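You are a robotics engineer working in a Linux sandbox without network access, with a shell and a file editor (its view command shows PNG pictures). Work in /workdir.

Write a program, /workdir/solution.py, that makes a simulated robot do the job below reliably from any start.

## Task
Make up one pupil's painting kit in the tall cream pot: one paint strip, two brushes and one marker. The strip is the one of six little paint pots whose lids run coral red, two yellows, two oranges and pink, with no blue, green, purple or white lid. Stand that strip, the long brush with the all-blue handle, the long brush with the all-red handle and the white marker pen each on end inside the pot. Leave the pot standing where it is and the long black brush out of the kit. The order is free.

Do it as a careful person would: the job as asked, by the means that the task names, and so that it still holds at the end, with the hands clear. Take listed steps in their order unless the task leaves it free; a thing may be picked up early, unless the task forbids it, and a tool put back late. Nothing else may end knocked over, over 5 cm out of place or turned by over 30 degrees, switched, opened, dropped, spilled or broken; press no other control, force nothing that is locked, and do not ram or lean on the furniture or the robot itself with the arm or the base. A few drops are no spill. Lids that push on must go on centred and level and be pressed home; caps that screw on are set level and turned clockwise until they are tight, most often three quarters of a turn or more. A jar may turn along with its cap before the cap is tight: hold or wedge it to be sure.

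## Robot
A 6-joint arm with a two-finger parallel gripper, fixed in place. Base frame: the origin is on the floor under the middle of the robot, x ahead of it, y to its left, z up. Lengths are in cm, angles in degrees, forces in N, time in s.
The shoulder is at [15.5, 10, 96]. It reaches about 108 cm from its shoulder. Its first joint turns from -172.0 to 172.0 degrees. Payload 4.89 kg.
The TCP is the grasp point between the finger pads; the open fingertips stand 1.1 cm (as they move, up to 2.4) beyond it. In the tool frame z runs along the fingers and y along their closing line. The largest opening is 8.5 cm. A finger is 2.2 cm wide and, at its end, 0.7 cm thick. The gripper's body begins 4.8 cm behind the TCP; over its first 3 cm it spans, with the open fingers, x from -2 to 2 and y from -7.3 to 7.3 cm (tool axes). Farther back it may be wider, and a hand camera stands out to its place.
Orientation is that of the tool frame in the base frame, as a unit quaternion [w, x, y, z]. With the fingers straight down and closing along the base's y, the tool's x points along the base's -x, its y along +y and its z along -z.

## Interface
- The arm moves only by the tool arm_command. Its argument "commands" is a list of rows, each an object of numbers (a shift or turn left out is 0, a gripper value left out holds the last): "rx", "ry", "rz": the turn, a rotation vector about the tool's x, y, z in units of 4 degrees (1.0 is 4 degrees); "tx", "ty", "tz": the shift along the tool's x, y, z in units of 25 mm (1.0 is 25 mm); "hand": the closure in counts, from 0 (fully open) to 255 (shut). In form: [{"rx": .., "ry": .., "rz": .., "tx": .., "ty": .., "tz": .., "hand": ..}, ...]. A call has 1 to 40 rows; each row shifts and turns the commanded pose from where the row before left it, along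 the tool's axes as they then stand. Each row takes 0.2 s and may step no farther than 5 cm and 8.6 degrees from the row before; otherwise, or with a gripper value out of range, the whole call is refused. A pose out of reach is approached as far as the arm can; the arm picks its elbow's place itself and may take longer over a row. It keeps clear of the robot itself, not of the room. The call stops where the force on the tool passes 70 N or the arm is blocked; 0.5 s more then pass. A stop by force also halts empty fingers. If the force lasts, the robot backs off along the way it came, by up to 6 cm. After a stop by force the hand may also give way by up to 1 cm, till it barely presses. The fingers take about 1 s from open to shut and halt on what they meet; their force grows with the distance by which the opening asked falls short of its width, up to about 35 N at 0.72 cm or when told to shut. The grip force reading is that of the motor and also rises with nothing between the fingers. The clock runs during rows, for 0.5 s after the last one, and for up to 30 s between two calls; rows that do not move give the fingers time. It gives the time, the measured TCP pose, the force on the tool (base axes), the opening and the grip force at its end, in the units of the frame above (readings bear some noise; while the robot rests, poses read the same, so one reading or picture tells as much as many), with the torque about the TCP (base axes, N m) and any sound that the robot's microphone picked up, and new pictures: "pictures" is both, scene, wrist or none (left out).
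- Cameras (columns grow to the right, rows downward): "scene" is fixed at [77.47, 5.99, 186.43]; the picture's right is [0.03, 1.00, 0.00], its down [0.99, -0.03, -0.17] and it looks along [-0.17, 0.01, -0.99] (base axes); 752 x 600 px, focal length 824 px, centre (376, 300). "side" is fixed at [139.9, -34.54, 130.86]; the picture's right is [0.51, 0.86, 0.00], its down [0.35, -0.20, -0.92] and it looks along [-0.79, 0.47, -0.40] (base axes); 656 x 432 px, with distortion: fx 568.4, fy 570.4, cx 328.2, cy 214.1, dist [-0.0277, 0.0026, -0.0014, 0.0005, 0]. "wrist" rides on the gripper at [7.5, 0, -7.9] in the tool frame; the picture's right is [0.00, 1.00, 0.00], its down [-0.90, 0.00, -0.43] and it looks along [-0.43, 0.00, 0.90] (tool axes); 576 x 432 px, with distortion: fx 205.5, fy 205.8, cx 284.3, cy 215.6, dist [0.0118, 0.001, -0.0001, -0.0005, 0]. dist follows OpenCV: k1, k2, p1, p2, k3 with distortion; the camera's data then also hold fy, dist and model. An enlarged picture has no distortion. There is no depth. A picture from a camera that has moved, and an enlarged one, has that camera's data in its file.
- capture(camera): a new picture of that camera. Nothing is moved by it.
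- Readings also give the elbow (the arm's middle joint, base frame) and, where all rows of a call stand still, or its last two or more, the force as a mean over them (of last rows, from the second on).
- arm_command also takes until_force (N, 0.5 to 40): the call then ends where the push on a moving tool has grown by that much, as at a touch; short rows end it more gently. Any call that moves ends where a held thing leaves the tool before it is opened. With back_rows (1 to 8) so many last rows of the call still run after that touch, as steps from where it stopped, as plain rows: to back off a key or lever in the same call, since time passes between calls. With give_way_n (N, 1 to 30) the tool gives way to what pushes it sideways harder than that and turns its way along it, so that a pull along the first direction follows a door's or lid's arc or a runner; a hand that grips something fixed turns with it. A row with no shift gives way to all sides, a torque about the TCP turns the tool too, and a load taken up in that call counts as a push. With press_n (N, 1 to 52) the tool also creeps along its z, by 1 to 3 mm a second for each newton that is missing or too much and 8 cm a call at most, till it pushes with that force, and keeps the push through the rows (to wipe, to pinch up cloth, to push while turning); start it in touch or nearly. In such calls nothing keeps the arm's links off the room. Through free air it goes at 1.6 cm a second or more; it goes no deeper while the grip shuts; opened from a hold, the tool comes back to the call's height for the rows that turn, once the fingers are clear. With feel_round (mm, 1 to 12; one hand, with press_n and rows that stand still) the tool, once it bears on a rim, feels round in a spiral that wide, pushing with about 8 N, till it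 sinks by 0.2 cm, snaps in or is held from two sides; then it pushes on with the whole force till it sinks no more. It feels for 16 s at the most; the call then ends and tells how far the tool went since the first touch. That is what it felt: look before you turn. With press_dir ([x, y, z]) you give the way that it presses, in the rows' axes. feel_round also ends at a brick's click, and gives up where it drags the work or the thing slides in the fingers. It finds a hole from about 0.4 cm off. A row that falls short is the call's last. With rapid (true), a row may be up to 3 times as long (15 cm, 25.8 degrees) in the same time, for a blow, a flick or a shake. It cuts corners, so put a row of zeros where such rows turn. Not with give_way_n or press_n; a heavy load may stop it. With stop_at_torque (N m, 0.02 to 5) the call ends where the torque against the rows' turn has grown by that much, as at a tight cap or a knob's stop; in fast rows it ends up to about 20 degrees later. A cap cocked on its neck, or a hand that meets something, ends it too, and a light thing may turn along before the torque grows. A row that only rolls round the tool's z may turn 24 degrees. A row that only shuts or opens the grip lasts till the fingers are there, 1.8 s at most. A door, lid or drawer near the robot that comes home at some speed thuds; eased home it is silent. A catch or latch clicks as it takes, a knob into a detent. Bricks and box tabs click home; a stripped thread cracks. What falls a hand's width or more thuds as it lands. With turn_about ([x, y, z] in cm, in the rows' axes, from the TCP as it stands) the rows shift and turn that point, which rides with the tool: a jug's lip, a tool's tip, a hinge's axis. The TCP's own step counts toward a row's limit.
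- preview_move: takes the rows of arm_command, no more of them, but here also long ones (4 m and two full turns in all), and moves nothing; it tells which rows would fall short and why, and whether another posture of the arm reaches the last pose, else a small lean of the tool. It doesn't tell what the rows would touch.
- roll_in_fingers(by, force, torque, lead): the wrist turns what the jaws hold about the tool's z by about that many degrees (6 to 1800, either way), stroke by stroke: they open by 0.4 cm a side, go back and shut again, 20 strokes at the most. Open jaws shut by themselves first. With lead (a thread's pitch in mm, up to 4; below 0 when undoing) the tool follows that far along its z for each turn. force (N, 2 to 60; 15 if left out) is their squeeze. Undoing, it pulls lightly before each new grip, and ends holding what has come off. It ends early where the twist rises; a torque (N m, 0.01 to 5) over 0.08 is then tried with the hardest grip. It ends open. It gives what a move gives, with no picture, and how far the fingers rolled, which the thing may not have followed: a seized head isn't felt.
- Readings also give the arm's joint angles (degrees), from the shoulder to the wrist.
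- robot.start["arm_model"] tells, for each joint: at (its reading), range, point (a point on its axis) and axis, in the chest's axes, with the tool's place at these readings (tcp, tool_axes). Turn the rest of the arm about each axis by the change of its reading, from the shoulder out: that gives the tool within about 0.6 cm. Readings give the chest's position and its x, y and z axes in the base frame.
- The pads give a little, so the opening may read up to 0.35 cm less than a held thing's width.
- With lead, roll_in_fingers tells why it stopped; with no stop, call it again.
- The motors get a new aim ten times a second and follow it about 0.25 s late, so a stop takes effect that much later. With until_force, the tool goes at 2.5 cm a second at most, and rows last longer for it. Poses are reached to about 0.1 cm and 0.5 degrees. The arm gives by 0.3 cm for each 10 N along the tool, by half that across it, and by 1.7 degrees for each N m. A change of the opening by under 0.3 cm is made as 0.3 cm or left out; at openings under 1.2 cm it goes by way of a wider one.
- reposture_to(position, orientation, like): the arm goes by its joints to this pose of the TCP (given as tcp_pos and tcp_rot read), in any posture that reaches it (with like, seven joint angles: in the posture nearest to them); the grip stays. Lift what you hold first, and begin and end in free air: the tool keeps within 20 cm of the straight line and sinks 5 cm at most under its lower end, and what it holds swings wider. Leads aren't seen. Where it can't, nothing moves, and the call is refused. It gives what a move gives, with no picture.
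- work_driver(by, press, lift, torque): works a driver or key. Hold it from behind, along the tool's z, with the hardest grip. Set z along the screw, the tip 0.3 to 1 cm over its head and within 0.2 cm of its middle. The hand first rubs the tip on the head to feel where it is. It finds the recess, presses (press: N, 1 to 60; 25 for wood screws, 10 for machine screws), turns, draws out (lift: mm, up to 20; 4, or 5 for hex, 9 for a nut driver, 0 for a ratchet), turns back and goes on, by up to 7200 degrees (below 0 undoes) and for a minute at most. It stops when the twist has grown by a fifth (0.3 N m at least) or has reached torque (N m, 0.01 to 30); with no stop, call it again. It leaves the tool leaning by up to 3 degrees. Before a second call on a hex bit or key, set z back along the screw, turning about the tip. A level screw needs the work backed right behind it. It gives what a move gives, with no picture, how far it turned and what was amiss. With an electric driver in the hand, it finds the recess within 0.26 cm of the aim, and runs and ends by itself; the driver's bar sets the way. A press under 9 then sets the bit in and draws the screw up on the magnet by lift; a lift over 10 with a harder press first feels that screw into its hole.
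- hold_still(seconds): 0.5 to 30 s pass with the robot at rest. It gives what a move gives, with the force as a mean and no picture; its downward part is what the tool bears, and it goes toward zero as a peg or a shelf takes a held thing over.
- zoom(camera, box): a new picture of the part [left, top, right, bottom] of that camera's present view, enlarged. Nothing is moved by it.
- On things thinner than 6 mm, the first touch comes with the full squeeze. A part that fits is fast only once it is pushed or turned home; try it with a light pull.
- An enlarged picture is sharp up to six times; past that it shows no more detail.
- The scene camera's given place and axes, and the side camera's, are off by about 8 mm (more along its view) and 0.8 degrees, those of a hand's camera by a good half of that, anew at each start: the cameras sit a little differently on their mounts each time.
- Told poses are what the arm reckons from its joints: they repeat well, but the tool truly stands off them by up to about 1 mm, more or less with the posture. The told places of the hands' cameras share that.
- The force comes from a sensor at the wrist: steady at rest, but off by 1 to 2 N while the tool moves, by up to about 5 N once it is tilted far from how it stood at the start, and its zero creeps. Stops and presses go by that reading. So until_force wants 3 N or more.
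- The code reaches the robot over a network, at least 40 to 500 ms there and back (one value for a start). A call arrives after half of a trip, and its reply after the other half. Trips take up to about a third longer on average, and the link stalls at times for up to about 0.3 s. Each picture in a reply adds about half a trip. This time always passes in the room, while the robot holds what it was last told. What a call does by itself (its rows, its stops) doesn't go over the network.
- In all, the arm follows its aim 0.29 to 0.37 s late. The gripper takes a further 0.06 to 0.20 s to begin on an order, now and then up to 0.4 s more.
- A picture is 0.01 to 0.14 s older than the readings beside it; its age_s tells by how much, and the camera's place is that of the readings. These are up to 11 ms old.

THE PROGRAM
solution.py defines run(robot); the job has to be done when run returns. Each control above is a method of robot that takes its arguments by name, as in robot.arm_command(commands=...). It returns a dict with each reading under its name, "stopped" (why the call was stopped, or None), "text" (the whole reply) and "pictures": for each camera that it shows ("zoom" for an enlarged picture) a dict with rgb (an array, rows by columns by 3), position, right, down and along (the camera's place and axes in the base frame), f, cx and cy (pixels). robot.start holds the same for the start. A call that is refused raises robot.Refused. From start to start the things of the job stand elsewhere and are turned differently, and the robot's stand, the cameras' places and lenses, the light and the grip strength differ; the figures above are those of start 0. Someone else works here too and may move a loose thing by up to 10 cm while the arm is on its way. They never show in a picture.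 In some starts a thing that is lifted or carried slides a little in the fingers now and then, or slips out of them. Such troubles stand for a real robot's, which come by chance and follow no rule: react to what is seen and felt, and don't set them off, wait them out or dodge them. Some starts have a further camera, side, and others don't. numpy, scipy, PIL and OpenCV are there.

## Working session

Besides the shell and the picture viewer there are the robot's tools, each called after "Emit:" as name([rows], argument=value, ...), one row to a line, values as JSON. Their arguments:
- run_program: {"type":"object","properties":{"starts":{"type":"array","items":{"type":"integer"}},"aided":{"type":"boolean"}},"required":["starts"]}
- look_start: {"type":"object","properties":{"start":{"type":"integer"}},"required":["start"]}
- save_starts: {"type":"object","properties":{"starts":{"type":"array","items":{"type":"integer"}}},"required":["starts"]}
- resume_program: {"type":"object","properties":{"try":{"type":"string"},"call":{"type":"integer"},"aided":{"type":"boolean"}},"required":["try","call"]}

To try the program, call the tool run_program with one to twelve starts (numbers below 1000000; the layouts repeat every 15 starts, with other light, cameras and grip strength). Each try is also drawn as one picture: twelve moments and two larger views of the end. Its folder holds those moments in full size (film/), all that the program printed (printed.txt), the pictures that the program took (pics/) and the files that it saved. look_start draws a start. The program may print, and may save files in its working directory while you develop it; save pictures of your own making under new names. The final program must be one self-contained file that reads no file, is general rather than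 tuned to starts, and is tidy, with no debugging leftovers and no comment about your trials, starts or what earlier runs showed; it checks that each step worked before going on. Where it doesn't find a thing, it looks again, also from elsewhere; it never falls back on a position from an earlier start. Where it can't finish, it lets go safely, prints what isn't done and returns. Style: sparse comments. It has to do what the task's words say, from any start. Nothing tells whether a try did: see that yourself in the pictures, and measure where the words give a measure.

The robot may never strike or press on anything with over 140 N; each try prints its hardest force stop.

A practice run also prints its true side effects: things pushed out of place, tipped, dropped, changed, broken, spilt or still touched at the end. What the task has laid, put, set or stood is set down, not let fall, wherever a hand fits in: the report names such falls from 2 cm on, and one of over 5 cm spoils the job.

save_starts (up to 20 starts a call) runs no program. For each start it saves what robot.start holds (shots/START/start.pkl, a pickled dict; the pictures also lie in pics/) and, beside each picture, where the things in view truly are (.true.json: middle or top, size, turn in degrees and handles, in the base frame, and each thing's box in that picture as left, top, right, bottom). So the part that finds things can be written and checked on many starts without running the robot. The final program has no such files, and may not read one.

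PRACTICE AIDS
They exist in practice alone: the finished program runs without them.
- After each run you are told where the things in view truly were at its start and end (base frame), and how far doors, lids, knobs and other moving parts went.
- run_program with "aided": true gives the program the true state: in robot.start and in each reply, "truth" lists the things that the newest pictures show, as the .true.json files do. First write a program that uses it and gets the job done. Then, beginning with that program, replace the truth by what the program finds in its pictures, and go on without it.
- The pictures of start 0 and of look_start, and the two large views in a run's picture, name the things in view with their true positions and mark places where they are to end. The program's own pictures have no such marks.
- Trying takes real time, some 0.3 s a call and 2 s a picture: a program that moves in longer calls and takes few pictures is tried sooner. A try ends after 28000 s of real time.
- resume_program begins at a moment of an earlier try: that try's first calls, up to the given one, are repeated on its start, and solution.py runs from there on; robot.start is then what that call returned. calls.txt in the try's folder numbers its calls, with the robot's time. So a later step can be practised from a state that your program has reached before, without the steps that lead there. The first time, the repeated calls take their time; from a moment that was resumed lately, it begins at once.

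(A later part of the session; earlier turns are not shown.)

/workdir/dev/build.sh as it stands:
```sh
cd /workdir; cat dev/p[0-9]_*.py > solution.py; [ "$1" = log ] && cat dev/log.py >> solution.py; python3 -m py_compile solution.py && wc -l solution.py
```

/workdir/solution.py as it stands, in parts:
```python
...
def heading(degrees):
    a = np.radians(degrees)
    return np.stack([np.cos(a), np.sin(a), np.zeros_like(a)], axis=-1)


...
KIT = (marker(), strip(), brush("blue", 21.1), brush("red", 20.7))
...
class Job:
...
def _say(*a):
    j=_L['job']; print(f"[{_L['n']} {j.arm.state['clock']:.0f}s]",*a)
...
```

```bash
cd /workdir; cat dev/p5_job.py; cat dev/log.py
```

```text
# ---------------------------------------------------------------- the job

SURVEY_BOX, CLOSE_BOX = (124, 0, 444, 240), (134, 0, 434, 330)
ATTEMPTS = 7


class Job:
    def __init__(self, robot):
        self.robot = robot
        self.arm = Arm(robot)
        self.world = World(self.arm.kin)
        self.mounts = {"wrist": np.zeros(6), "scene": np.zeros(6)}
        self.first_pose = self.arm.pose
        self.first_views = {camera: View(robot.start["pictures"][camera], mount) for camera, mount in self.mounts.items()}
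        self.held = None
        self.taken_at = None
        self.avoided = {kind: [] for kind in KIT}

    # looking

    def zoom(self, camera, box=None):
        box = box or (0, 0, *self.first_views[camera].size)
        reply = self.robot.zoom(camera=camera, box=[int(edge) for edge in box])
        return View(reply["pictures"]["zoom"], self.mounts[camera])

    def zoom_on(self, camera, centre, radius):
        view = self.first_views[camera]
        if camera == "wrist":
            p, R = self.arm.pose
            centre = self.first_pose[0] + self.first_pose[1] @ R.T @ (centre - p)
        half = np.minimum(radius * view.f / ((centre - view.eye) @ view.axes[:, 2]), view.size / 2)
        middle = np.clip(view.project(centre), half, view.size - half)
        return self.zoom(camera, (*(middle - half), *(middle + half)))

    def travel(self, goal, step=4.0):
        way = self.world.route(self.arm.pose, goal, self.arm.width, self.held)
        self.check(self.arm.move(*way, step=step))

    def check(self, stopped):
        if self.held and self.arm.width < 0.5 * self.held.kind.widths[0]:
            self.held = None
            raise Setback("it slipped out of the fingers")
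        if stopped:
            raise Setback(f"the arm {stopped}")

    def viewpoint(self, target, aside=0.0, back=0.0, height=45.0, roll=0.0):
        """A pose whose hand camera looks at the target from above, or from as near to that as it reaches."""
        target = np.append(target[:2], TABLE)
        out = unit((target - self.arm.kin.base) * [1, 1, 0])
        eyes = target + aside * np.cross(UP, out) + height * UP - np.arange(back - 2, 60)[:, None] * out
        R = frame(target - eyes, -heading(bearing(out) + roll))
        p = eyes - R @ CAMERA
        best = np.argmax(self.arm.kin.slack(p, R) > 8)
        return p[best], R[best]

    def look_from(self, pose):
        self.travel(pose)
        return self.zoom("wrist", SURVEY_BOX)

    def survey(self, target):
        """Three views from the corners of a small level triangle."""
        p, R = self.viewpoint(target)
        out = bearing(p - self.arm.kin.base)
        return [self.look_from((p + shift, R)) for shift in (0, 5.5 * heading(out + 150), 5.5 * heading(out - 150))]

    def search_views(self):
        """Ever more ways of looking at the table: the scene camera with the arm out of its way, then the hand's."""
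        yield self.zoom("scene")
        width, height = self.first_views["scene"].size
        for side in (55, -55):
            self.travel(self.viewpoint(self.arm.kin.base + 50 * heading(side)))
            yield self.zoom("scene")
            for left, top in product((0, 0.42 * width), (0, 0.42 * height)):
                yield self.zoom("scene", (left, top, left + 0.58 * width, top + 0.58 * height))
        for reach, sides in ((50, range(-70, 71, 35)), (82, range(75, -76, -25))):
            for side in sides:
                yield self.look_from(self.viewpoint(self.arm.kin.base + reach * heading(side)))

    def on_table(self, points):
        return ((norm((points - self.arm.kin.base)[..., :2]) < 108)
                & (norm((points - self.world.pot)[..., :2]) > POT_OUTER))

    def side_viewpoints(self, target):
        return [self.viewpoint(target, aside=13 * side, height=41, roll=-75 * side) for side in (1, -1)]

    def pot_views(self, centre):
        left, right = self.side_viewpoints(centre)
        views = []
        for pose in (left, self.viewpoint(centre), self.viewpoint(centre, back=16, height=41), right):
            self.travel(pose)
            views.append(self.zoom_on("wrist", centre + 2 * UP, 12))
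        return views

    def guess_pot(self):
        for view in self.search_views():
            seeds = pot_seeds(view)
            if len(seeds):
                centre, score = find_pot([view], seeds)
                if score > 0.45:
                    yield centre

    def set_up(self):
        """Find the pot, and correct both cameras by the grain of the table round it."""
        for guess in self.guess_pot():
            views = self.survey(guess) + [self.look_from(pose) for pose in self.side_viewpoints(guess)]
            self.travel(self.viewpoint(guess, aside=-30))
            calibrate([views[0], *views[2:], self.zoom_on("scene", guess, 40)], self.mounts, guess)
            centre, score = find_pot(views, guess + disc(14, 0.25))
            if score > 0.5:
                self.world.pot = centre
                self.world.map_clutter(views[:3], centre)
                return
        raise Setback("the pot was not found")

    def inspect(self, kind):
        """Look into the pot and note what stands in it, and how."""
        world = self.world
        for guess in chained([world.pot], self.guess_pot()):
            views = self.pot_views(guess)
            centre, score = find_pot(views, guess + disc(4, 0.25))
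            if score > 0.4:
                break
        else:
            raise Setback("the pot was not found")
        world.pot = centre
        faint = []
        for other in [other for other in KIT if other is kind or other in world.inside]:
            before = world.inside.pop(other, None)
            rod = fit_standing(other, views, centre, before)
            if rod.score > other.sure["standing"] * (1 if other is kind else 0.6):
                world.inside[other] = rod
                world.lying.pop(other, None)
            elif before and rod.score > 0.3 * other.sure["standing"]:
                faint.append(rod)
        # What was put in and shows only faintly is hidden by the others, unless it turns up on the table.
        world.inside.update({rod.kind: rod for rod in faint})
        for rod in faint:
            if self.locate(rod.kind):
                del world.inside[rod.kind]

    def locate(self, kind):
        """Find the thing on the table and measure it and its surroundings from above; None if it is not there."""
        sure = kind.sure["lying"]

        def guesses():
            if kind in self.world.lying:
                yield self.world.lying.pop(kind)
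            for view in self.search_views():
                rod = find_lying(kind, [view], self.on_table)
                if rod and rod.score > 0.6 * sure:
                    yield rod

        wrong = []
        for guess in guesses():
            if any(guess.gap(other) < 2 for other in wrong):
                continue
            rod = guess
            for _ in range(3):
                centre = rod.middle
                views = self.survey(centre)
                rod = find_lying(kind, views, self.on_table)
                if not rod or rod.score < 0.6 * sure or norm(rod.middle - centre) < 7:
                    break
            if rod and rod.score > sure:
                self.world.lying = {kind: rod}
                for other in (*KIT, BLACK_BRUSH):
                    if other is not kind and other not in self.world.inside:
                        near = find_lying(other, views, lambda points: norm(points - rod.middle) < 22)
                        if near and near.score > other.sure["lying"]:
                            self.world.lying[other] = near
                self.world.map_clutter(views, centre)
                return rod
            wrong.append(guess)
        return None

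    # handling

    def still_there(self, rod):
        view = self.zoom("wrist", CLOSE_BOX)
        now = fit_near(rod, view)
        share = view.shows(rod.balls()[:, :3]).mean()
        if now.score < 0.8 * share * rod.kind.sure["lying"] or now.gap(rod) > 1.5:
            raise Setback("it no longer lies where it was seen")
        now.first = now.first + dot(rod.middle - now.middle, now.axis) * now.axis
        return now

    def pick(self, rod):
        kind, arm = rod.kind, self.arm
        grip = choose_grip(self.world, rod, self.avoided[kind])
        arm.open_to(open_width(kind))
        p, R = grip.pose(rod)
        self.travel(self.world.within_reach(p + 12 * UP, R))
        if self.pot_has_moved():
            raise Setback("the pot is no longer where it was seen")
        rod = self.still_there(rod)
        p, R = grip.pose(rod)
        self.check(arm.move((p + 5 * UP, R), (p + 2.5 * UP, R), step=2))
        rod = self.still_there(rod)
        p, R = grip.pose(rod)
        self.check(arm.move((p + 2.5 * UP, R)))
        touched = arm.move((p + 0.5 * UP, R), step=0.3, until_force=3)
        touched = touched or arm.move((p - 0.35 * UP, R), step=0.1, until_force=3)
        if touched and arm.pose[0][2] > p[2] + 0.35:
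            self.avoided[kind].append(grip)
            raise Setback("a finger came down on something")
        height = arm.pose[0][2] if touched else p[2]
        arm.move((np.append(p[:2], height + 0.06 * kind.widths[1]), R))
        arm.open_to(0)
        if not kind.widths[0] <= arm.width <= kind.widths[1]:
            self.avoided[kind].append(grip)
            arm.open_to(open_width(kind))
            raise Setback("the fingers did not close on it properly")
        self.taken_at = arm.pose
        held = rod.seen_from(arm.pose)
        self.held = Rod(kind, held.first * [1, 0, 1], unit(held.axis * [1, 0, 1]))
        del self.world.lying[kind]
        p, R = arm.pose
        self.check(arm.move((p + 4 * UP, R), self.world.within_reach(p + 12 * UP, R), step=2))
        return grip

    def measure_held(self):
        """Note how the thing now sits in the fingers; false if the scene camera cannot tell."""
        pose = self.arm.pose
        held = fit_held(self.held, pose, self.zoom_on("scene", self.held.carried(pose).middle, 14))
        if held.score < held.kind.sure["held"]:
            return False
        self.held = held
        return True

    def show(self, grip, failed):
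        tried = []
        while len(tried) < 3:
            plan = self.plan_placing(grip, failed)
            tried.append(showing(self.world, self.held, grip, plan, self.first_views["scene"], tried))
            self.travel(tried[-1], step=3)
            if not self.pot_has_moved() and self.measure_held():
                return

    def pot_has_moved(self):
        world = self.world
        centre, score = find_pot([self.zoom_on("scene", world.pot, 20)], world.pot + disc(12, 0.25))
        if score < 0.55 or norm(centre - world.pot) < 0.6:
            return False
        for rod in world.inside.values():
            rod.first = rod.first + centre - world.pot
        world.pot = centre
        return True

    def plan_placing(self, grip, failed):
        plan = placing(self.world, self.held, grip, lanes(self.world, self.held.kind, failed), self.arm.pose)
        if plan is None:
            raise Setback("it cannot be brought into the pot as it is held")
        return plan

    def stand(self, grip):
        arm, world, kind = self.arm, self.world, self.held.kind
        failed, stops = [], []
        for _ in range(8):
            self.show(grip, failed)
            plan = self.plan_placing(grip, failed)
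            self.travel(plan.raised(APPROACH), step=2)
            if self.pot_has_moved():
                continue
            touched = arm.move(plan.raised(2), step=0.4, until_force=3.5)
            touched = touched or arm.move(plan.raised(-2), step=0.15, until_force=3.5)
            self.check(None)
            short = (arm.pose[0] - plan.pose[0]) @ plan.axis
            if touched and (short < 0.9 or short < 3 and any(abs(short - stop) < 0.3 for stop in stops)):
                self.check(arm.shift(0.1 * plan.axis))
                world.inside[kind] = self.held.carried(arm.pose)
                self.held = None
                arm.open_to(arm.width + 1.4)
                arm.shift(-WITHDRAW * arm.pose[1][:, 2], step=1)
                return
            failed.append((plan.foot, plan.axis))
            stops.append(short)
            self.check(arm.move(plan.raised(APPROACH), step=1))
        raise Setback("it did not get down to the pot's floor")

    def let_go(self):
        """Lay what is still held back where it was taken, and lift the hand clear."""
        arm = self.arm
        if self.held:
            p, R = self.taken_at
            with suppress(Setback):
                self.travel(self.world.within_reach(p + 12 * UP, R), step=3)
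            if self.held:
                with suppress(Setback):
                    if norm(arm.pose[0] - p) < 15:
                        arm.move((p + 4 * UP, R), (p + 0.1 * UP, R), step=0.4, until_force=4)
                    else:
                        arm.shift((TABLE - arm.pose[0][2]) * UP, step=0.4, until_force=4)
                self.held = None
                arm.open_to(arm.width + 1.4)
        p, R = arm.pose
        if p[2] < TABLE + 12:
            with suppress(Setback):
                arm.move((p + 4 * UP, R), self.world.within_reach(np.append(p[:2], TABLE + 15), R), step=2)

    def bring(self, kind):
        rod = self.locate(kind)
        if rod is None:
            raise Setback("it was not found")
        self.stand(self.pick(rod))

    def attempt(self, step, kind):
        try:
            step(kind)
        except Setback as setback:
            print(f"{kind.name}: {setback}")
            self.let_go()

    def work(self):
        self.set_up()
        tries = dict.fromkeys(KIT, 0)
        while todo := [kind for kind in KIT if kind not in self.world.inside and tries[kind] < ATTEMPTS]:
            kind = todo[0]
            tries[kind] += 1
            self.taken_at = None
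            self.attempt(self.bring, kind)
            if self.taken_at:
                self.attempt(self.inspect, kind)


def run(robot):
    job = Job(robot)
    try:
        job.work()
    except Exception as trouble:
        print(f"stopping: {trouble!r}")
        with suppress(robot.Refused):
            job.let_go()
    missing = [kind.name for kind in KIT if kind not in job.world.inside]
    print("not done, not standing in the pot: " + ", ".join(missing) if missing else "the kit stands in the pot")


# ======== dev logging ========
import pickle, time, traceback
np.set_printoptions(precision=2, suppress=True, linewidth=200)
_N={'white marker':'white marker pen','paint strip':'warm paint strip','blue brush':'blue round brush','red brush':'red round brush','black brush':'black round brush'}
_FORCE=False
_L={'ev':[], 'T':{}, 'job':None, 'n':0}
def _pv(v): return dict(jpg=cv2.imencode('.png',v.rgb)[1],mount=v.mount.copy(),f=v.f,centre=v.centre,told_eye=v.told_eye,told_axes=v.told_axes)
def _pr(r): return None if r is None else (r.kind.name,r.first,r.axis,r.score)
def _say(*a):
    j=_L['job']; print(f"[{_L['n']} {j.arm.state['clock']:.0f}s]",*a)
def _cmp(rod):
    t=_L['T'].get(_N[rod.kind.name])
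    s=f"{rod.kind.name} mid {rod.middle} az {bearing(rod.axis*np.sign(rod.axis[2]+.2)):.0f} el {np.degrees(np.arcsin(abs(rod.axis[2]))):.0f} low {rod.ends[:,2].min():.1f} sc {rod.score:.2f}"
    if t: s+=f" | err {rod.middle-t['centre']} yaw {t['yaw']} tilt {t['tilt']} z {t['foot_top_z']}"
    return s
class _Rob:
    def __init__(s,r): s.r=r; s.start=r.start; s.Refused=r.Refused
    def __getattr__(s,n):
        def f(**kw):
            out=getattr(s.r,n)(**kw); _L['n']+=1
            if n=='zoom' and 'truth' in out: _L['T'].update({t['name']:t for t in out['truth']})
            if out.get('stopped'): _say('   stop:',out['stopped'][:60],out['tcp_pos'],out['ft_force'],out['width'])
            elif n=='arm_command' and list(kw['commands'][0])==['hand']: _say('   width',out['width'],out['tcp_pos'],np.round(out['joint angles']))
            j=_L['job']
            if n=='arm_command' and j is not None and j.held is not None and not out.get('stopped') and len(kw['commands'])>3 and 'truth' not in s.start: _say('   w',out['width'])
            if n=='arm_command' and j is not None and j.held is not None and 'truth' in s.start and len(kw['commands'])>3 and not out.get('stopped'):
                z=s.r.zoom(camera='wrist',box=[234,100,334,300]); _L['n']+=1; _L['T'].update({t['name']:t for t in z['truth']})
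                t={t['name']:t for t in z['truth']}.get(_N[j.held.kind.name]); w,x,y,zz=out['tcp_rot']; R=Rotation.from_quat([x,y,zz,w]).as_matrix()
                _say('   in hand',(np.array(t['centre'])-out['tcp_pos'])@R if t else None,'est',j.held.middle,'w',out['width'],'z',t and t['foot_top_z'],np.round(out['joint angles']))
            for k in out:
                if 'sound' in k or 'out of' in k or 'heard' in k: _say('   !',k,out[k])
            return out
        return f
def _wrap(name,after):
    g=globals(); f=g[name]
    def w(*a,**k):
        t=time.process_time(); r=f(*a,**k); after(r,time.process_time()-t,*a,**k); return r
    g[name]=w
def _ev(kind,**k): _L['ev'].append(dict(k,what=kind,n=_L['n'],truth=dict(_L['T'])))
_wrap('calibrate',lambda r,t,v,m,c:_say('calib',r[0],round(r[1],3),m['wrist'],m['scene'],f'{t:.0f}s'))
def _a(r,t,v,seeds):
    tp=_L['T'].get('brush pot'); _say('pot',r[0][:2],round(r[1],2),'err',r[0][:2]-tp['centre'][:2] if tp else '',[round(float(rim_match(r[0][None,:2],[x])[0]),2) for x in v])
_wrap('find_pot',_a)
def _a(r,t,kind,v,allowed):
    if r and (r.score>.12): _say('lying',len(v),_cmp(r))
_wrap('find_lying',_a)
def _a(r,t,rod,v): _say('near',_cmp(r),'gap',round(r.gap(rod),2)); _ev('near',views=[_pv(v)],rod=_pr(r),before=_pr(rod))
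_wrap('fit_near',_a)
def _a(r,t,held,pose,v):
    _say('held',_cmp(r.carried(pose)),'gap',round(r.gap(held),2)); _say('  was',_cmp(held.carried(pose)))
    _ev('held',views=[_pv(v)],rod=_pr(r),before=_pr(held),pose=pose,pot=_L['job'].world.pot)
_wrap('fit_held',_a)
def _a(r,t,kind,v,pot,before=None):
    _say('stand',_cmp(r)); _ev('stand',views=[_pv(x) for x in v] if _L.get('lv') is not v else None,rod=_pr(r),before=_pr(before),pot=pot); _L['lv']=v
    if _FORCE and before is not None: r.score=max(r.score,1)
_wrap('fit_standing',_a)
def _a(r,t,w,rod,av):
    p,R=r.pose(rod); _say('grip',r,'q',w.kin.solve(p,R)[0].round(),'clear',np.ravel(w.clearances(p[None],R[None],open_width(rod.kind),ignore=rod.kind)),f'{t:.0f}s')
_wrap('choose_grip',_a)
def _a(r,t,w,held,grip,ways,near):
    if _L['job'].held is not None and r:
        p,R=r.pose; free=min([(o.distance(r.foot+np.arange(0,20,.5)[:,None]*r.axis)-held.kind.radius(np.arange(0,20,.5))).min() for o in w.inside.values()]+[9])
        _say(f'place cost {r.cost:.2f} foot',(r.foot-w.pot)[:2],'axis',r.axis,'toolz',R[:,2],'q',w.kin.solve(p,R)[0].round(),'clear',np.ravel(w.clearances(p[None],R[None],open_width(held.kind))),f'free {free:.2f} z {p[2]:.2f}')
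_wrap('placing',_a)
_init=Job.__init__
def _i(s,r): _init(s,r); _L['job']=s
Job.__init__=_i
_run=run
def run(robot):
    import builtins, io, sys
    out=sys.stdout; buf=io.StringIO(); sys.stdout=buf
    try: _run(_Rob(robot))
    except Exception: traceback.print_exc(file=buf)
    finally:
        sys.stdout=out
        open('log.txt','w').write(buf.getvalue()); pickle.dump(_L['ev'],open('ev.pkl','wb'))
        print('\n'.join(l[:150] for l in buf.getvalue().split('\n') if not l.startswith('['))[-700:], 'cpu',round(time.process_time()))
```

```bash
cd /workdir; cat > dev/hook.py <<'EOF'

# ======== dev: pretend that things were moved after they were measured ========
_loc=Job.locate
_seen=set()
_rng=np.random.default_rng(int(time.time())%1000)
def _l(s,kind):
    r=_loc(s,kind)
    if r is not None and kind not in _seen:
        _seen.add(kind)
        if kind is KIT[2]:
            d=_rng.uniform(3,9)*heading(_rng.uniform(0,360)); _say('HOOK pot belief shifted',d)
            s.world.pot=s.world.pot+d
            for o in s.world.inside.values(): o.first=o.first+d
        else:
            d=_rng.uniform(2,10)*(r.axis*[1,1,0] if kind is KIT[3] else heading(_rng.uniform(0,360))); _say('HOOK rod belief shifted',d)
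            r.first=r.first+d
    return r
Job.locate=_l
EOF
sh dev/build.sh log; cat dev/hook.py >> solution.py; python3 -m py_compile solution.py
```

```text
1339 solution.py
```

Emit:
run_program(starts=[0,3,5,8], aided=true)

```text
start 0: the program ran to its end; ended at 438 s after 217 calls; force stops 0; side effects: none; picture: runs/014_start0/film.png
truly, at the start (base frame, cm): warm paint strip middle [64.1, -19.0, 75.8], turned -65.0 degrees; brush pot middle [66.7, 13.4, 80.0], turned 99.0 degrees; blue round brush middle [85.2, 31.5, 75.5], turned -130.0 degrees; red round brush middle [82.2, 34.2, 75.5], turned -130.0 degrees; white marker pen middle [74.0, -11.1, 75.7], turned -118.0 degrees; lemon paint lid middle [62.3, -15.2, 76.7], turned to -0.0 degrees (shut 0.0, open 150.0); yellow paint lid middle [63.5, -17.8, 76.7], turned to -0.0 degrees (shut 0.0, open 150.0); coral paint lid middle [61.1, -12.6, 76.7], turned to -0.0 degrees (shut 0.0, open 150.0); amber paint lid middle [64.7, -20.3, 76.7], turned to -0.0 degrees (shut 0.0, open 150.0); orange paint lid middle [65.9, -22.9, 76.7], turned to -0.0 degrees (shut 0.0, open 150.0); pink paint lid middle [67.1, -25.5, 76.7], turned to -0.0 degrees (shut 0.0, open 150.0)
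truly, at the end (base frame, cm): warm paint strip middle [68.2, 13.0, 83.2], turned -44.0 degrees; brush pot middle [66.7, 13.5, 80.0], turned 99.0 degrees; blue round brush middle [64.7, 12.7, 86.1], turned -160.0 degrees; red round brush middle [67.2, 16.1, 85.9], turned -2.0 degrees; white marker pen middle [66.0, 11.6, 82.6], turned -125.0 degrees; pink paint lid middle [69.4, 11.3, 90.1], turned to -0.0 degrees (shut 0.0, open 150.0); orange paint lid middle [68.6, 12.1, 87.5], turned to -0.0 degrees (shut 0.0, open 150.0); amber paint lid middle [67.8, 12.8, 84.9], turned to -0.0 degrees (shut 0.0, open 150.0); yellow paint lid middle [67.0, 13.6, 82.2], turned to -0.0 degrees (shut 0.0, open 150.0); lemon paint lid middle [66.2, 14.3, 79.6], turned to -0.0 degrees (shut 0.0, open 150.0); coral paint lid middle [65.4, 15.1, 77.0], turned to -0.0 degrees (shut 0.0, open 150.0); sponge middle [60.8, 28.3, 76.6]; leaf canvas block middle [90.5, 11.3, 75.8], turned -47.0 degrees; black round brush middle [79.1, 37.0, 75.5], turned -130.0 degrees
truly, parts that move: lemon paint lid turns from 0 (shut) to 150 (open) degrees: -0 at the start, -0 to -0 on the way, -0 at the end; yellow paint lid turns from 0 (shut) to 150 (open) degrees: -0 at the start, -0 to -0 on the way, -0 at the end; coral paint lid turns from 0 (shut) to 150 (open) degrees: -0 at the start, -0 to -0 on the way, -0 at the end; amber paint lid turns from 0 (shut) to 150 (open) degrees: -0 at the start, -0 to -0 on the way, -0 at the end; orange paint lid turns from 0 (shut) to 150 (open) degrees: -0 at the start, -0 to -0 on the way, -0 at the end; pink paint lid turns from 0 (shut) to 150 (open) degrees: -0 at the start, -0 to -0 on the way, -0 at the end; ink pad lid turns from 0 (shut) to 175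 (open) degrees: 175 at the start, 175 to 175 on the way, 175 at the end
white marker: it no longer lies where it was seen
paint strip: it no longer lies where it was seen
red brush: it no longer lies where it was seen
the kit stands in the pot
 cpu 93

start 3: the program ran to its end; ended at 389 s after 229 calls; force stops 0; side effects: none; picture: runs/014_start3/film.png
truly, at the start (base frame, cm): warm paint strip middle [65.3, -15.6, 75.8], turned -137.0 degrees; brush pot middle [70.0, 6.5, 80.0], turned 163.0 degrees; blue round brush middle [78.1, 31.5, 75.5], turned -130.0 degrees; red round brush middle [80.9, 26.7, 75.5], turned 39.0 degrees; white marker pen middle [79.6, -16.4, 75.7], turned -135.0 degrees; pink paint lid middle [60.0, -20.4, 76.7], turned to -0.0 degrees (shut 0.0, open 150.0); orange paint lid middle [62.1, -18.4, 76.7], turned to -0.0 degrees (shut 0.0, open 150.0); amber paint lid middle [64.2, -16.5, 76.7], turned to -0.0 degrees (shut 0.0, open 150.0); yellow paint lid middle [66.3, -14.6, 76.7], turned to -0.0 degrees (shut 0.0, open 150.0); lemon paint lid middle [68.3, -12.7, 76.7], turned to -0.0 degrees (shut 0.0, open 150.0); coral paint lid middle [70.4, -10.8, 76.7], turned to -0.0 degrees (shut 0.0, open 150.0)
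truly, at the end (base frame, cm): warm paint strip middle [71.4, 7.0, 83.2], turned 173.0 degrees; brush pot middle [70.0, 6.5, 80.0], turned 163.0 degrees; blue round brush middle [69.0, 4.0, 85.1], turned -142.0 degrees; red round brush middle [69.0, 8.9, 84.9], turned 87.0 degrees; white marker pen middle [69.0, 5.3, 82.4], turned 180.0 degrees; coral paint lid middle [73.6, 7.3, 90.0], turned to -0.0 degrees (shut 0.0, open 150.0); lemon paint lid middle [72.5, 7.4, 87.4], turned to -0.0 degrees (shut 0.0, open 150.0); yellow paint lid middle [71.4, 7.5, 84.8], turned to 0.0 degrees (shut 0.0, open 150.0); amber paint lid middle [70.2, 7.7, 82.2], turned to -0.0 degrees (shut 0.0, open 150.0); orange paint lid middle [69.1, 7.8, 79.6], turned to -0.0 degrees (shut 0.0, open 150.0); pink paint lid middle [68.0, 7.9, 77.0], turned to -0.0 degrees (shut 0.0, open 150.0); leaf canvas block middle [83.4, 11.3, 75.8], turned -47.0 degrees; green jar lid middle [92.6, -10.6, 80.6], turned 0.0 degrees; yellow jar lid middle [100.6, -4.4, 80.6], turned 9.0 degrees; green paint jar middle [92.6, -10.6, 78.0], turned 0.0 degrees; yellow paint jar middle [100.6, -4.4, 78.0], turned 9.0 degrees
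truly, parts that move: pink paint lid turns from 0 (shut) to 150 (open) degrees: -0 at the start, -0 to -0 on the way, -0 at the end; orange paint lid turns from 0 (shut) to 150 (open) degrees: -0 at the start, -0 to -0 on the way, -0 at the end; amber paint lid turns from 0 (shut) to 150 (open) degrees: -0 at the start, -0 to -0 on the way, -0 at the end; yellow paint lid turns from 0 (shut) to 150 (open) degrees: -0 at the start, -0 to -0 on the way, 0 at the end; lemon paint lid turns from 0 (shut) to 150 (open) degrees: -0 at the start, -0 to -0 on the way, -0 at the end; coral paint lid turns from 0 (shut) to 150 (open) degrees: -0 at the start, -0 to -0 on the way, -0 at the end; ink pad lid turns from 0 (shut) to 175 (open) degrees: 175 at the start, 175 to 175 on the way, 175 at the end
white marker: it no longer lies where it was seen
paint strip: it no longer lies where it was seen
blue brush: the pot is no longer where it was seen
red brush: the fingers did not close on it properly
the kit stands in the pot
 cpu 99

start 5: the program ran to its end; ended at 479 s after 252 calls; force stops 0; side effects: none; picture: runs/014_start5/film.png
truly, at the start (base frame, cm): warm paint strip middle [68.3, -23.7, 75.8], turned 35.0 degrees; brush pot middle [70.1, 2.6, 80.0], turned -47.0 degrees; blue round brush middle [81.7, 28.0, 75.5], turned -130.0 degrees; red round brush middle [78.6, 30.7, 75.5], turned -130.0 degrees; white marker pen middle [78.2, -43.4, 75.7], turned 147.0 degrees; coral paint lid middle [62.5, -27.8, 76.7], turned to -0.0 degrees (shut 0.0, open 150.0); lemon paint lid middle [64.9, -26.2, 76.7], turned to -0.0 degrees (shut 0.0, open 150.0); yellow paint lid middle [67.2, -24.6, 76.7], turned to -0.0 degrees (shut 0.0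, open 150.0); amber paint lid middle [69.5, -23.0, 76.7], turned to -0.0 degrees (shut 0.0, open 150.0); orange paint lid middle [71.8, -21.4, 76.7], turned to -0.0 degrees (shut 0.0, open 150.0); pink paint lid middle [74.2, -19.8, 76.7], turned to -0.0 degrees (shut 0.0, open 150.0)
truly, at the end (base frame, cm): warm paint strip middle [68.4, 3.7, 83.7], turned -173.0 degrees; brush pot middle [70.1, 2.6, 80.0], turned -47.0 degrees; blue round brush middle [70.0, 5.0, 84.9], turned 103.0 degrees; red round brush middle [70.8, 5.1, 84.8], turned 104.0 degrees; white marker pen middle [68.9, 1.1, 82.6], turned -138.0 degrees; pink paint lid middle [68.6, 3.3, 90.9], turned to -0.0 degrees (shut 0.0, open 150.0); orange paint lid middle [68.8, 3.3, 88.0], turned to -0.0 degrees (shut 0.0, open 150.0); amber paint lid middle [69.1, 3.3, 85.2], turned to -0.0 degrees (shut 0.0, open 150.0); yellow paint lid middle [69.3, 3.3, 82.4], turned to -0.0 degrees (shut 0.0, open 150.0); lemon paint lid middle [69.5, 3.4, 79.6], turned to -0.0 degrees (shut 0.0, open 150.0); coral paint lid middle [69.8, 3.4, 76.7], turned to 0.0 degrees (shut 0.0, open 150.0); leaf canvas block middle [87.0, 7.8, 75.8], turned -47.0 degrees; green jar lid middle [96.2, -14.1, 80.6], turned 0.0 degrees; green paint jar middle [96.2, -14.1, 78.0], turned 0.0 degrees; yellow jar lid middle [104.1, -7.9, 80.6], turned 9.0 degrees
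truly, parts that move: coral paint lid turns from 0 (shut) to 150 (open) degrees: -0 at the start, -0 to -0 on the way, 0 at the end; lemon paint lid turns from 0 (shut) to 150 (open) degrees: -0 at the start, -0 to -0 on the way, -0 at the end; yellow paint lid turns from 0 (shut) to 150 (open) degrees: -0 at the start, -0 to -0 on the way, -0 at the end; amber paint lid turns from 0 (shut) to 150 (open) degrees: -0 at the start, -0 to -0 on the way, -0 at the end; orange paint lid turns from 0 (shut) to 150 (open) degrees: -0 at the start, -0 to -0 on the way, -0 at the end; pink paint lid turns from 0 (shut) to 150 (open) degrees: -0 at the start, -0 to -0 on the way, -0 at the end; ink pad lid turns from 0 (shut) to 175 (open) degrees: 175 at the start, 175 to 175 on the way, 175 at the end
white marker: it no longer lies where it was seen
paint strip: it no longer lies where it was seen
paint strip: it slipped out of the fingers
blue brush: the pot is no longer where it was seen
red brush: it no longer lies where it was seen
the kit stands in the pot
 cpu 101

start 8: the program ran to its end; ended at 461 s after 223 calls; force stops 0; side effects: none; picture: runs/014_start8/film.png
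truly, at the start (base frame, cm): warm paint strip middle [65.4, 0.1, 75.8], turned -16.0 degrees; brush pot middle [66.2, 19.1, 80.0], turned 147.0 degrees; blue round brush middle [78.1, 31.5, 75.5], turned -130.0 degrees; red round brush middle [75.1, 34.2, 75.5], turned -130.0 degrees; white marker pen middle [60.2, -10.1, 75.7], turned 154.0 degrees; sponge middle [53.7, 28.3, 76.6]; rubber stamp middle [58.0, 41.0, 78.9], turned -45.0 degrees; index card middle [45.3, 39.6, 75.1], turned -135.0 degrees; coral paint lid middle [58.6, 2.0, 76.7], turned to -0.0 degrees (shut 0.0, open 150.0); black round brush middle [72.1, 37.0, 75.5], turned -130.0 degrees; ink pad lid middle [63.2, 48.5, 75.9], turned to 175.0 degrees (shut 0.0, open 175.0); lemon paint lid middle [61.3, 1.2, 76.7], turned to -0.0 degrees (shut 0.0, open 150.0); yellow paint lid middle [64.0, 0.4, 76.7], turned to -0.0 degrees (shut 0.0, open 150.0); ink pad middle [57.9, 53.8, 75.7], turned -135.0 degrees; amber paint lid middle [66.7, -0.4, 76.7], turned to -0.0 degrees (shut 0.0, open 150.0)
truly, at the end (base frame, cm): warm paint strip middle [65.7, 20.8, 83.4], turned 65.0 degrees; brush pot middle [66.2, 19.1, 80.0], turned 147.0 degrees; blue round brush middle [63.6, 18.5, 84.9], turned 173.0 degrees; red round brush middle [65.0, 16.9, 84.9], turned -144.0 degrees; white marker pen middle [68.0, 19.7, 82.6], turned 175.0 degrees; pink paint lid middle [65.7, 22.1, 90.4], turned to -0.0 degrees (shut 0.0, open 150.0); orange paint lid middle [65.4, 21.5, 87.7], turned to -0.0 degrees (shut 0.0, open 150.0); amber paint lid middle [65.1, 20.8, 85.0], turned to -0.0 degrees (shut 0.0, open 150.0); yellow paint lid middle [64.7, 20.1, 82.2], turned to -0.0 degrees (shut 0.0, open 150.0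); lemon paint lid middle [64.4, 19.4, 79.5], turned to -0.0 degrees (shut 0.0, open 150.0); coral paint lid middle [64.1, 18.7, 76.8], turned to -0.0 degrees (shut 0.0, open 150.0); leaf canvas block middle [83.4, 11.3, 75.8], turned -47.0 degrees; sponge middle [53.7, 28.3, 76.6]; black round brush middle [72.1, 37.0, 75.5], turned -130.0 degrees; rubber stamp middle [58.0, 41.0, 78.9], turned -45.0 degrees; flower canvas block middle [96.2, 22.6, 75.8], turned -42.0 degrees
truly, parts that move: coral paint lid turns from 0 (shut) to 150 (open) degrees: -0 at the start, -0 to -0 on the way, -0 at the end; ink pad lid turns from 0 (shut) to 175 (open) degrees: 175 at the start, 175 to 175 on the way, 175 at the end; lemon paint lid turns from 0 (shut) to 150 (open) degrees: -0 at the start, -0 to -0 on the way, -0 at the end; yellow paint lid turns from 0 (shut) to 150 (open) degrees: -0 at the start, -0 to -0 on the way, -0 at the end; amber paint lid turns from 0 (shut) to 150 (open) degrees: -0 at the start, -0 to -0 on the way, -0 at the end; orange paint lid turns from 0 (shut) to 150 (open) degrees: -0 at the start, -0 to 0.1 on the way, -0 at the end; pink paint lid turns from 0 (shut) to 150 (open) degrees: -0 at the start, -0 to -0 on the way, -0 at the end
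white marker: it no longer lies where it was seen
paint strip: it no longer lies where it was seen
blue brush: the pot is no longer where it was seen
red brush: it no longer lies where it was seen
the kit stands in the pot
 cpu 95
```

```bash
cd /workdir; for s in 0 3 5 8; do echo == $s; grep -n -A7 HOOK runs/014_start$s/log.txt | cut -c1-190 | grep -v "width\|grip Grip" | head -34; done
```

```text
== 0
8:[20 42s] HOOK rod belief shifted [-0.24  4.23  0.  ]
11-[23 56s] pot [66.63 13.46] 1.56 err [-0.07  0.06] [1.56]
12-[24 56s] near white marker mid [ 73.94 -10.96  75.48] az -118 el 0 low 75.4 sc 0.95 | err [-0.06  0.14 -0.22] yaw -118.0 tilt 0 z [75.0, 76.5] gap 4.18
13-white marker: it no longer lies where it was seen
14-[30 65s] lying 3 white marker mid [ 73.88 -11.08  75.57] az -118 el 1 low 75.5 sc 0.94 | err [-0.12  0.02 -0.13] yaw -118.0 tilt 0 z [75.0, 76.5]
15-[30 65s] lying 3 paint strip mid [ 63.94 -19.08  75.79] az -65 el 0 low 75.8 sc 0.69 | err [-0.16 -0.08 -0.01] yaw -65.0 tilt 0 z [75.0, 76.6]
--
39:[70 146s] HOOK rod belief shifted [5.29 3.01 0.  ]
42-[73 154s] pot [66.63 13.45] 1.51 err [-0.07  0.05] [1.51]
43-[74 154s] near paint strip mid [ 68.79 -15.73  75.76] az -61 el 0 low 75.7 sc 0.03 | err [ 4.69  3.27 -0.04] yaw -65.0 tilt 0 z [75.0, 76.6] gap 1.02
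44-paint strip: it no longer lies where it was seen
45-[80 162s] lying 3 paint strip mid [ 63.96 -18.99  75.8 ] az -64 el 0 low 75.8 sc 0.75 | err [-0.14  0.01  0.  ] yaw -65.0 tilt 0 z [75.0, 76.6]
--
72:[121 241s] HOOK pot belief shifted [0.46 4.65 0.  ]
75-[124 256s] pot [61.2   9.83] 0.23 err [-5.5  -3.57] [0.23]
76-[125 256s] near blue brush mid [84.91 31.32 75.3 ] az -130 el 1 low 75.2 sc 0.86 | err [-0.29 -0.18 -0.2 ] yaw -130.0 tilt 1 z [74.8, 76.1] gap 0.22
77-[127 260s] near blue brush mid [84.84 31.25 75.29] az -130 el 1 low 75.2 sc 0.94 | err [-0.36 -0.25 -0.21] yaw -130.0 tilt 1 z [74.8, 76.1] gap 0.31
78-[130 264s]    stop: stopped in row 7: the force on the tool changed by as much a [82.1, 27.89, 77.48] [0.6, 0.6, 0.8] 2.36
--
101:[164 337s] HOOK rod belief shifted [-5.55 -6.64  0.  ]
104-[167 346s] pot [56.14 16.85] 0.24 err [-10.56   3.45] [0.24]
105-[168 346s] near red brush mid [76.4  27.68 75.3 ] az -131 el 1 low 75.2 sc 0.27 | err [-5.8  -6.52 -0.2 ] yaw -130.0 tilt 1 z [74.8, 76.1] gap 0.39
106-[170 350s] near red brush mid [76.37 27.65 75.3 ] az -131 el 1 low 75.2 sc -0.00 | err [-5.83 -6.55 -0.2 ] yaw -130.0 tilt 1 z [74.8, 76.1] gap 0.0
107-red brush: it no longer lies where it was seen
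108-[177 359s] lying 3 red brush mid [82.04 34.27 75.3 ] az -130 el 1 low 75.2 sc 0.62 | err [-0.16  0.07 -0.2 ] yaw -130.0 tilt 1 z [74.8, 76.1]
== 3
8:[20 37s] HOOK rod belief shifted [-0.24  4.23  0.  ]
11-[23 49s] pot [69.99  6.58] 1.65 err [-0.01  0.08] [1.65]
12-[24 49s] near white marker mid [ 80.77 -15.15  75.44] az -134 el 0 low 75.4 sc 0.59 | err [ 1.17  1.25 -0.26] yaw -135.0 tilt 0 z [75.0, 76.5] gap 3.42
13-white marker: it no longer lies where it was seen
14-[30 56s] lying 3 white marker mid [ 79.5  -16.37  75.56] az -135 el 1 low 75.5 sc 0.92 | err [-0.1   0.03 -0.14] yaw -135.0 tilt 0 z [75.0, 76.5]
15-[30 56s] lying 3 paint strip mid [ 65.15 -15.56  75.82] az -137 el 0 low 75.8 sc 0.75 | err [-0.15  0.04  0.02] yaw -137.0 tilt 0 z [75.0, 76.6]
--
39:[70 121s] HOOK rod belief shifted [5.29 3.01 0.  ]
42-[73 130s] pot [69.99  6.57] 1.56 err [-0.01  0.07] [1.56]
43-[74 130s] near paint strip mid [ 71.12 -11.33  75.81] az -132 el 0 low 75.8 sc 0.08 | err [5.82 4.27 0.01] yaw -137.0 tilt 0 z [75.0, 76.6] gap 1.73
44-paint strip: it no longer lies where it was seen
45-[80 135s] lying 3 paint strip mid [ 65.14 -15.56  75.79] az -137 el 0 low 75.8 sc 0.84 | err [-0.16  0.04 -0.01] yaw -137.0 tilt 0 z [75.0, 76.6]
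--
72:[121 200s] HOOK pot belief shifted [0.46 4.65 0.  ]
75-[124 214s] pot [70.07  6.49] 0.63 err [ 0.07 -0.01] [0.63]
76-blue brush: the pot is no longer where it was seen
77-[130 222s] lying 3 blue brush mid [78.06 31.48 75.3 ] az -129 el 1 low 75.2 sc 0.62 | err [-0.04 -0.02 -0.2 ] yaw -130.0 tilt 1 z [74.8, 76.1]
78-[130 222s] lying 3 red brush mid [80.8  26.75 75.32] az 39 el 1 low 75.2 sc 0.67 | err [-0.1   0.05 -0.18] yaw 39.0 tilt 1 z [74.8, 76.1]
79-[130 222s] lying 3 black brush mid [71.9  36.89 75.3 ] az -130 el 1 low 75.2 sc 0.71 | err [-0.2  -0.11 -0.2 ] yaw -130.0 tilt 1 z [74.8, 76.1]
--
105:[170 297s] HOOK rod belief shifted [6.75 5.41 0.  ]
108-[173 305s] pot [69.99  6.58] 0.98 err [-0.01  0.08] [0.98]
109-[174 305s] near red brush mid [86.41 31.25 75.28] az 39 el 1 low 75.2 sc 0.36 | err [ 5.51  4.55 -0.22] yaw 39.0 tilt 1 z [74.8, 76.1] gap 1.48
110-[176 308s] near red brush mid [87.01 31.77 75.35] az 39 el 1 low 75.2 sc 0.36 | err [ 6.11  5.07 -0.15] yaw 39.0 tilt 1 z [74.8, 76.1] gap 0.69
111-[179 311s]    stop: stopped in row 9: the force on the tool changed by as much a [89.23, 33.63, 77.38] [0.3, -0.2, 0.6] 2.31
== 5
7:[22 48s] HOOK rod belief shifted [-0.24  4.23  0.  ]
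10-[25 58s] pot [70.21  2.45] 1.59 err [ 0.11 -0.15] [1.59]
11-[26 58s] near white marker mid [ 78.17 -39.31  75.57] az 147 el 1 low 75.5 sc -0.00 | err [-0.03  4.09 -0.13] yaw 147.0 tilt 0 z [75.0, 76.5] gap 0.0
12-white marker: it no longer lies where it was seen
13-[32 65s] lying 3 white marker mid [ 78.44 -43.56  75.58] az -33 el 1 low 75.5 sc 0.66 | err [ 0.24 -0.16 -0.12] yaw 147.0 tilt 0 z [75.0, 76.5]
--
37:[73 143s] HOOK rod belief shifted [5.29 3.01 0.  ]
40-[76 151s] pot [70.21  2.45] 1.52 err [ 0.11 -0.15] [1.52]
41-[77 151s] near paint strip mid [ 73.35 -21.63  75.8 ] az 40 el 0 low 75.8 sc 0.08 | err [5.05 2.07 0.  ] yaw 35.0 tilt 0 z [75.0, 76.6] gap 1.28
42-paint strip: it no longer lies where it was seen
43-[83 158s] lying 3 paint strip mid [ 68.45 -23.86  75.76] az 35 el 0 low 75.7 sc 0.84 | err [ 0.15 -0.16 -0.04] yaw 35.0 tilt 0 z [75.0, 76.6]
--
84:[151 271s] HOOK pot belief shifted [0.46 4.65 0.  ]
87-[154 284s] pot [70.22  2.44] 1.2 err [ 0.12 -0.16] [1.2]
88-blue brush: the pot is no longer where it was seen
89-[160 293s] lying 3 blue brush mid [81.75 27.79 75.29] az -129 el 1 low 75.2 sc 0.66 | err [ 0.05 -0.21 -0.21] yaw -130.0 tilt 1 z [74.8, 76.1]
90-[160 293s] lying 3 red brush mid [78.7  30.56 75.3 ] az -130 el 1 low 75.2 sc 0.72 | err [ 0.1  -0.14 -0.2 ] yaw -130.0 tilt 1 z [74.8, 76.1]
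91-[160 293s] lying 3 black brush mid [75.6  33.24 75.3 ] az -130 el 1 low 75.2 sc 0.74 | err [ 0.   -0.26 -0.2 ] yaw -130.0 tilt 1 z [74.8, 76.1]
--
118:[202 385s] HOOK rod belief shifted [-5.53 -6.66  0.  ]
121-[205 396s] pot [70.22  2.44] 1.04 err [ 0.12 -0.16] [1.04]
122-[206 396s] near red brush mid [74.21 25.24 75.3 ] az -130 el 1 low 75.2 sc 0.37 | err [-4.39 -5.46 -0.2 ] yaw -130.0 tilt 1 z [74.8, 76.1] gap 1.68
123-red brush: it no longer lies where it was seen
124-[212 404s] lying 3 red brush mid [78.73 30.64 75.3 ] az -130 el 1 low 75.2 sc 0.68 | err [ 0.13 -0.06 -0.2 ] yaw -130.0 tilt 1 z [74.8, 76.1]
125-[218 410s] lying 3 red brush mid [78.67 30.55 75.29] az -130 el 1 low 75.2 sc 0.72 | err [ 0.07 -0.15 -0.21] yaw -130.0 tilt 1 z [74.8, 76.1]
== 8
7:[20 38s] HOOK rod belief shifted [-7.71 -2.53  0.  ]
10-[23 50s] pot [66.3  19.27] 1.59 err [0.1  0.17] [1.59]
11-[24 50s] near white marker mid [ 52.59 -12.39  75.65] az -27 el 0 low 75.6 sc -0.00 | err [-7.61 -2.29 -0.05] yaw 154.0 tilt 0 z [75.0, 76.5] gap 0.0
12-white marker: it no longer lies where it was seen
13-[30 58s] lying 3 white marker mid [60.33 -9.88 75.58] az 154 el 1 low 75.5 sc 0.86 | err [ 0.13  0.22 -0.12] yaw 154.0 tilt 0 z [75.0, 76.5]
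14-[36 65s] lying 3 white marker mid [60.29 -9.87 75.66] az 153 el 0 low 75.6 sc 0.88 | err [ 0.09  0.23 -0.04] yaw 154.0 tilt 0 z [75.0, 76.5]
--
38:[76 144s] HOOK rod belief shifted [-4.78 -4.16  0.  ]
41-[79 153s] pot [66.3  19.27] 1.44 err [0.1  0.17] [1.44]
42-[80 153s] near paint strip mid [59.8  -2.43 75.97] az -18 el 1 low 75.8 sc 0.09 | err [-5.6  -2.53  0.17] yaw -16.0 tilt 0 z [75.0, 76.6] gap 2.02
43-paint strip: it no longer lies where it was seen
44-[86 160s] lying 3 paint strip mid [65.53  0.25 76.09] az -15 el 2 low 75.8 sc 0.80 | err [0.13 0.15 0.29] yaw -16.0 tilt 0 z [75.0, 76.6]
--
71:[129 245s] HOOK pot belief shifted [-1.08  4.93  0.  ]
74-[132 259s] pot [66.29 19.25] 0.97 err [0.09 0.15] [0.97]
75-blue brush: the pot is no longer where it was seen
76-[138 269s] lying 3 blue brush mid [78.2  31.6  75.31] az -130 el 1 low 75.2 sc 0.65 | err [ 0.1   0.1  -0.19] yaw -130.0 tilt 1 z [74.8, 76.1]
77-[138 269s] lying 3 red brush mid [75.17 34.41 75.3 ] az -130 el 1 low 75.2 sc 0.75 | err [ 0.07  0.21 -0.2 ] yaw -130.0 tilt 1 z [74.8, 76.1]
78-[138 269s] lying 3 black brush mid [72.07 37.08 75.29] az -130 el 1 low 75.2 sc 0.68 | err [-0.03  0.08 -0.21] yaw -130.0 tilt 1 z [74.8, 76.1]
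--
104:[179 362s] HOOK rod belief shifted [-2.91 -3.48  0.  ]
107-[182 373s] pot [66.31 19.23] 0.87 err [0.11 0.13] [0.87]
108-[183 373s] near red brush mid [73.75 32.64 75.28] az -130 el 1 low 75.2 sc 0.65 | err [-1.35 -1.56 -0.22] yaw -130.0 tilt 1 z [74.8, 76.1] gap 2.26
109-red brush: it no longer lies where it was seen
110-[189 384s] lying 3 red brush mid [75.17 34.39 75.3 ] az -130 el 1 low 75.2 sc 0.73 | err [ 0.07  0.19 -0.2 ] yaw -130.0 tilt 1 z [74.8, 76.1]
111-[189 384s] lying 3 black brush mid [72.11 37.1  75.29] az -130 el 1 low 75.2 sc 0.68 | err [ 0.01  0.1  -0.21] yaw -130.0 tilt 1 z [74.8, 76.1]
```

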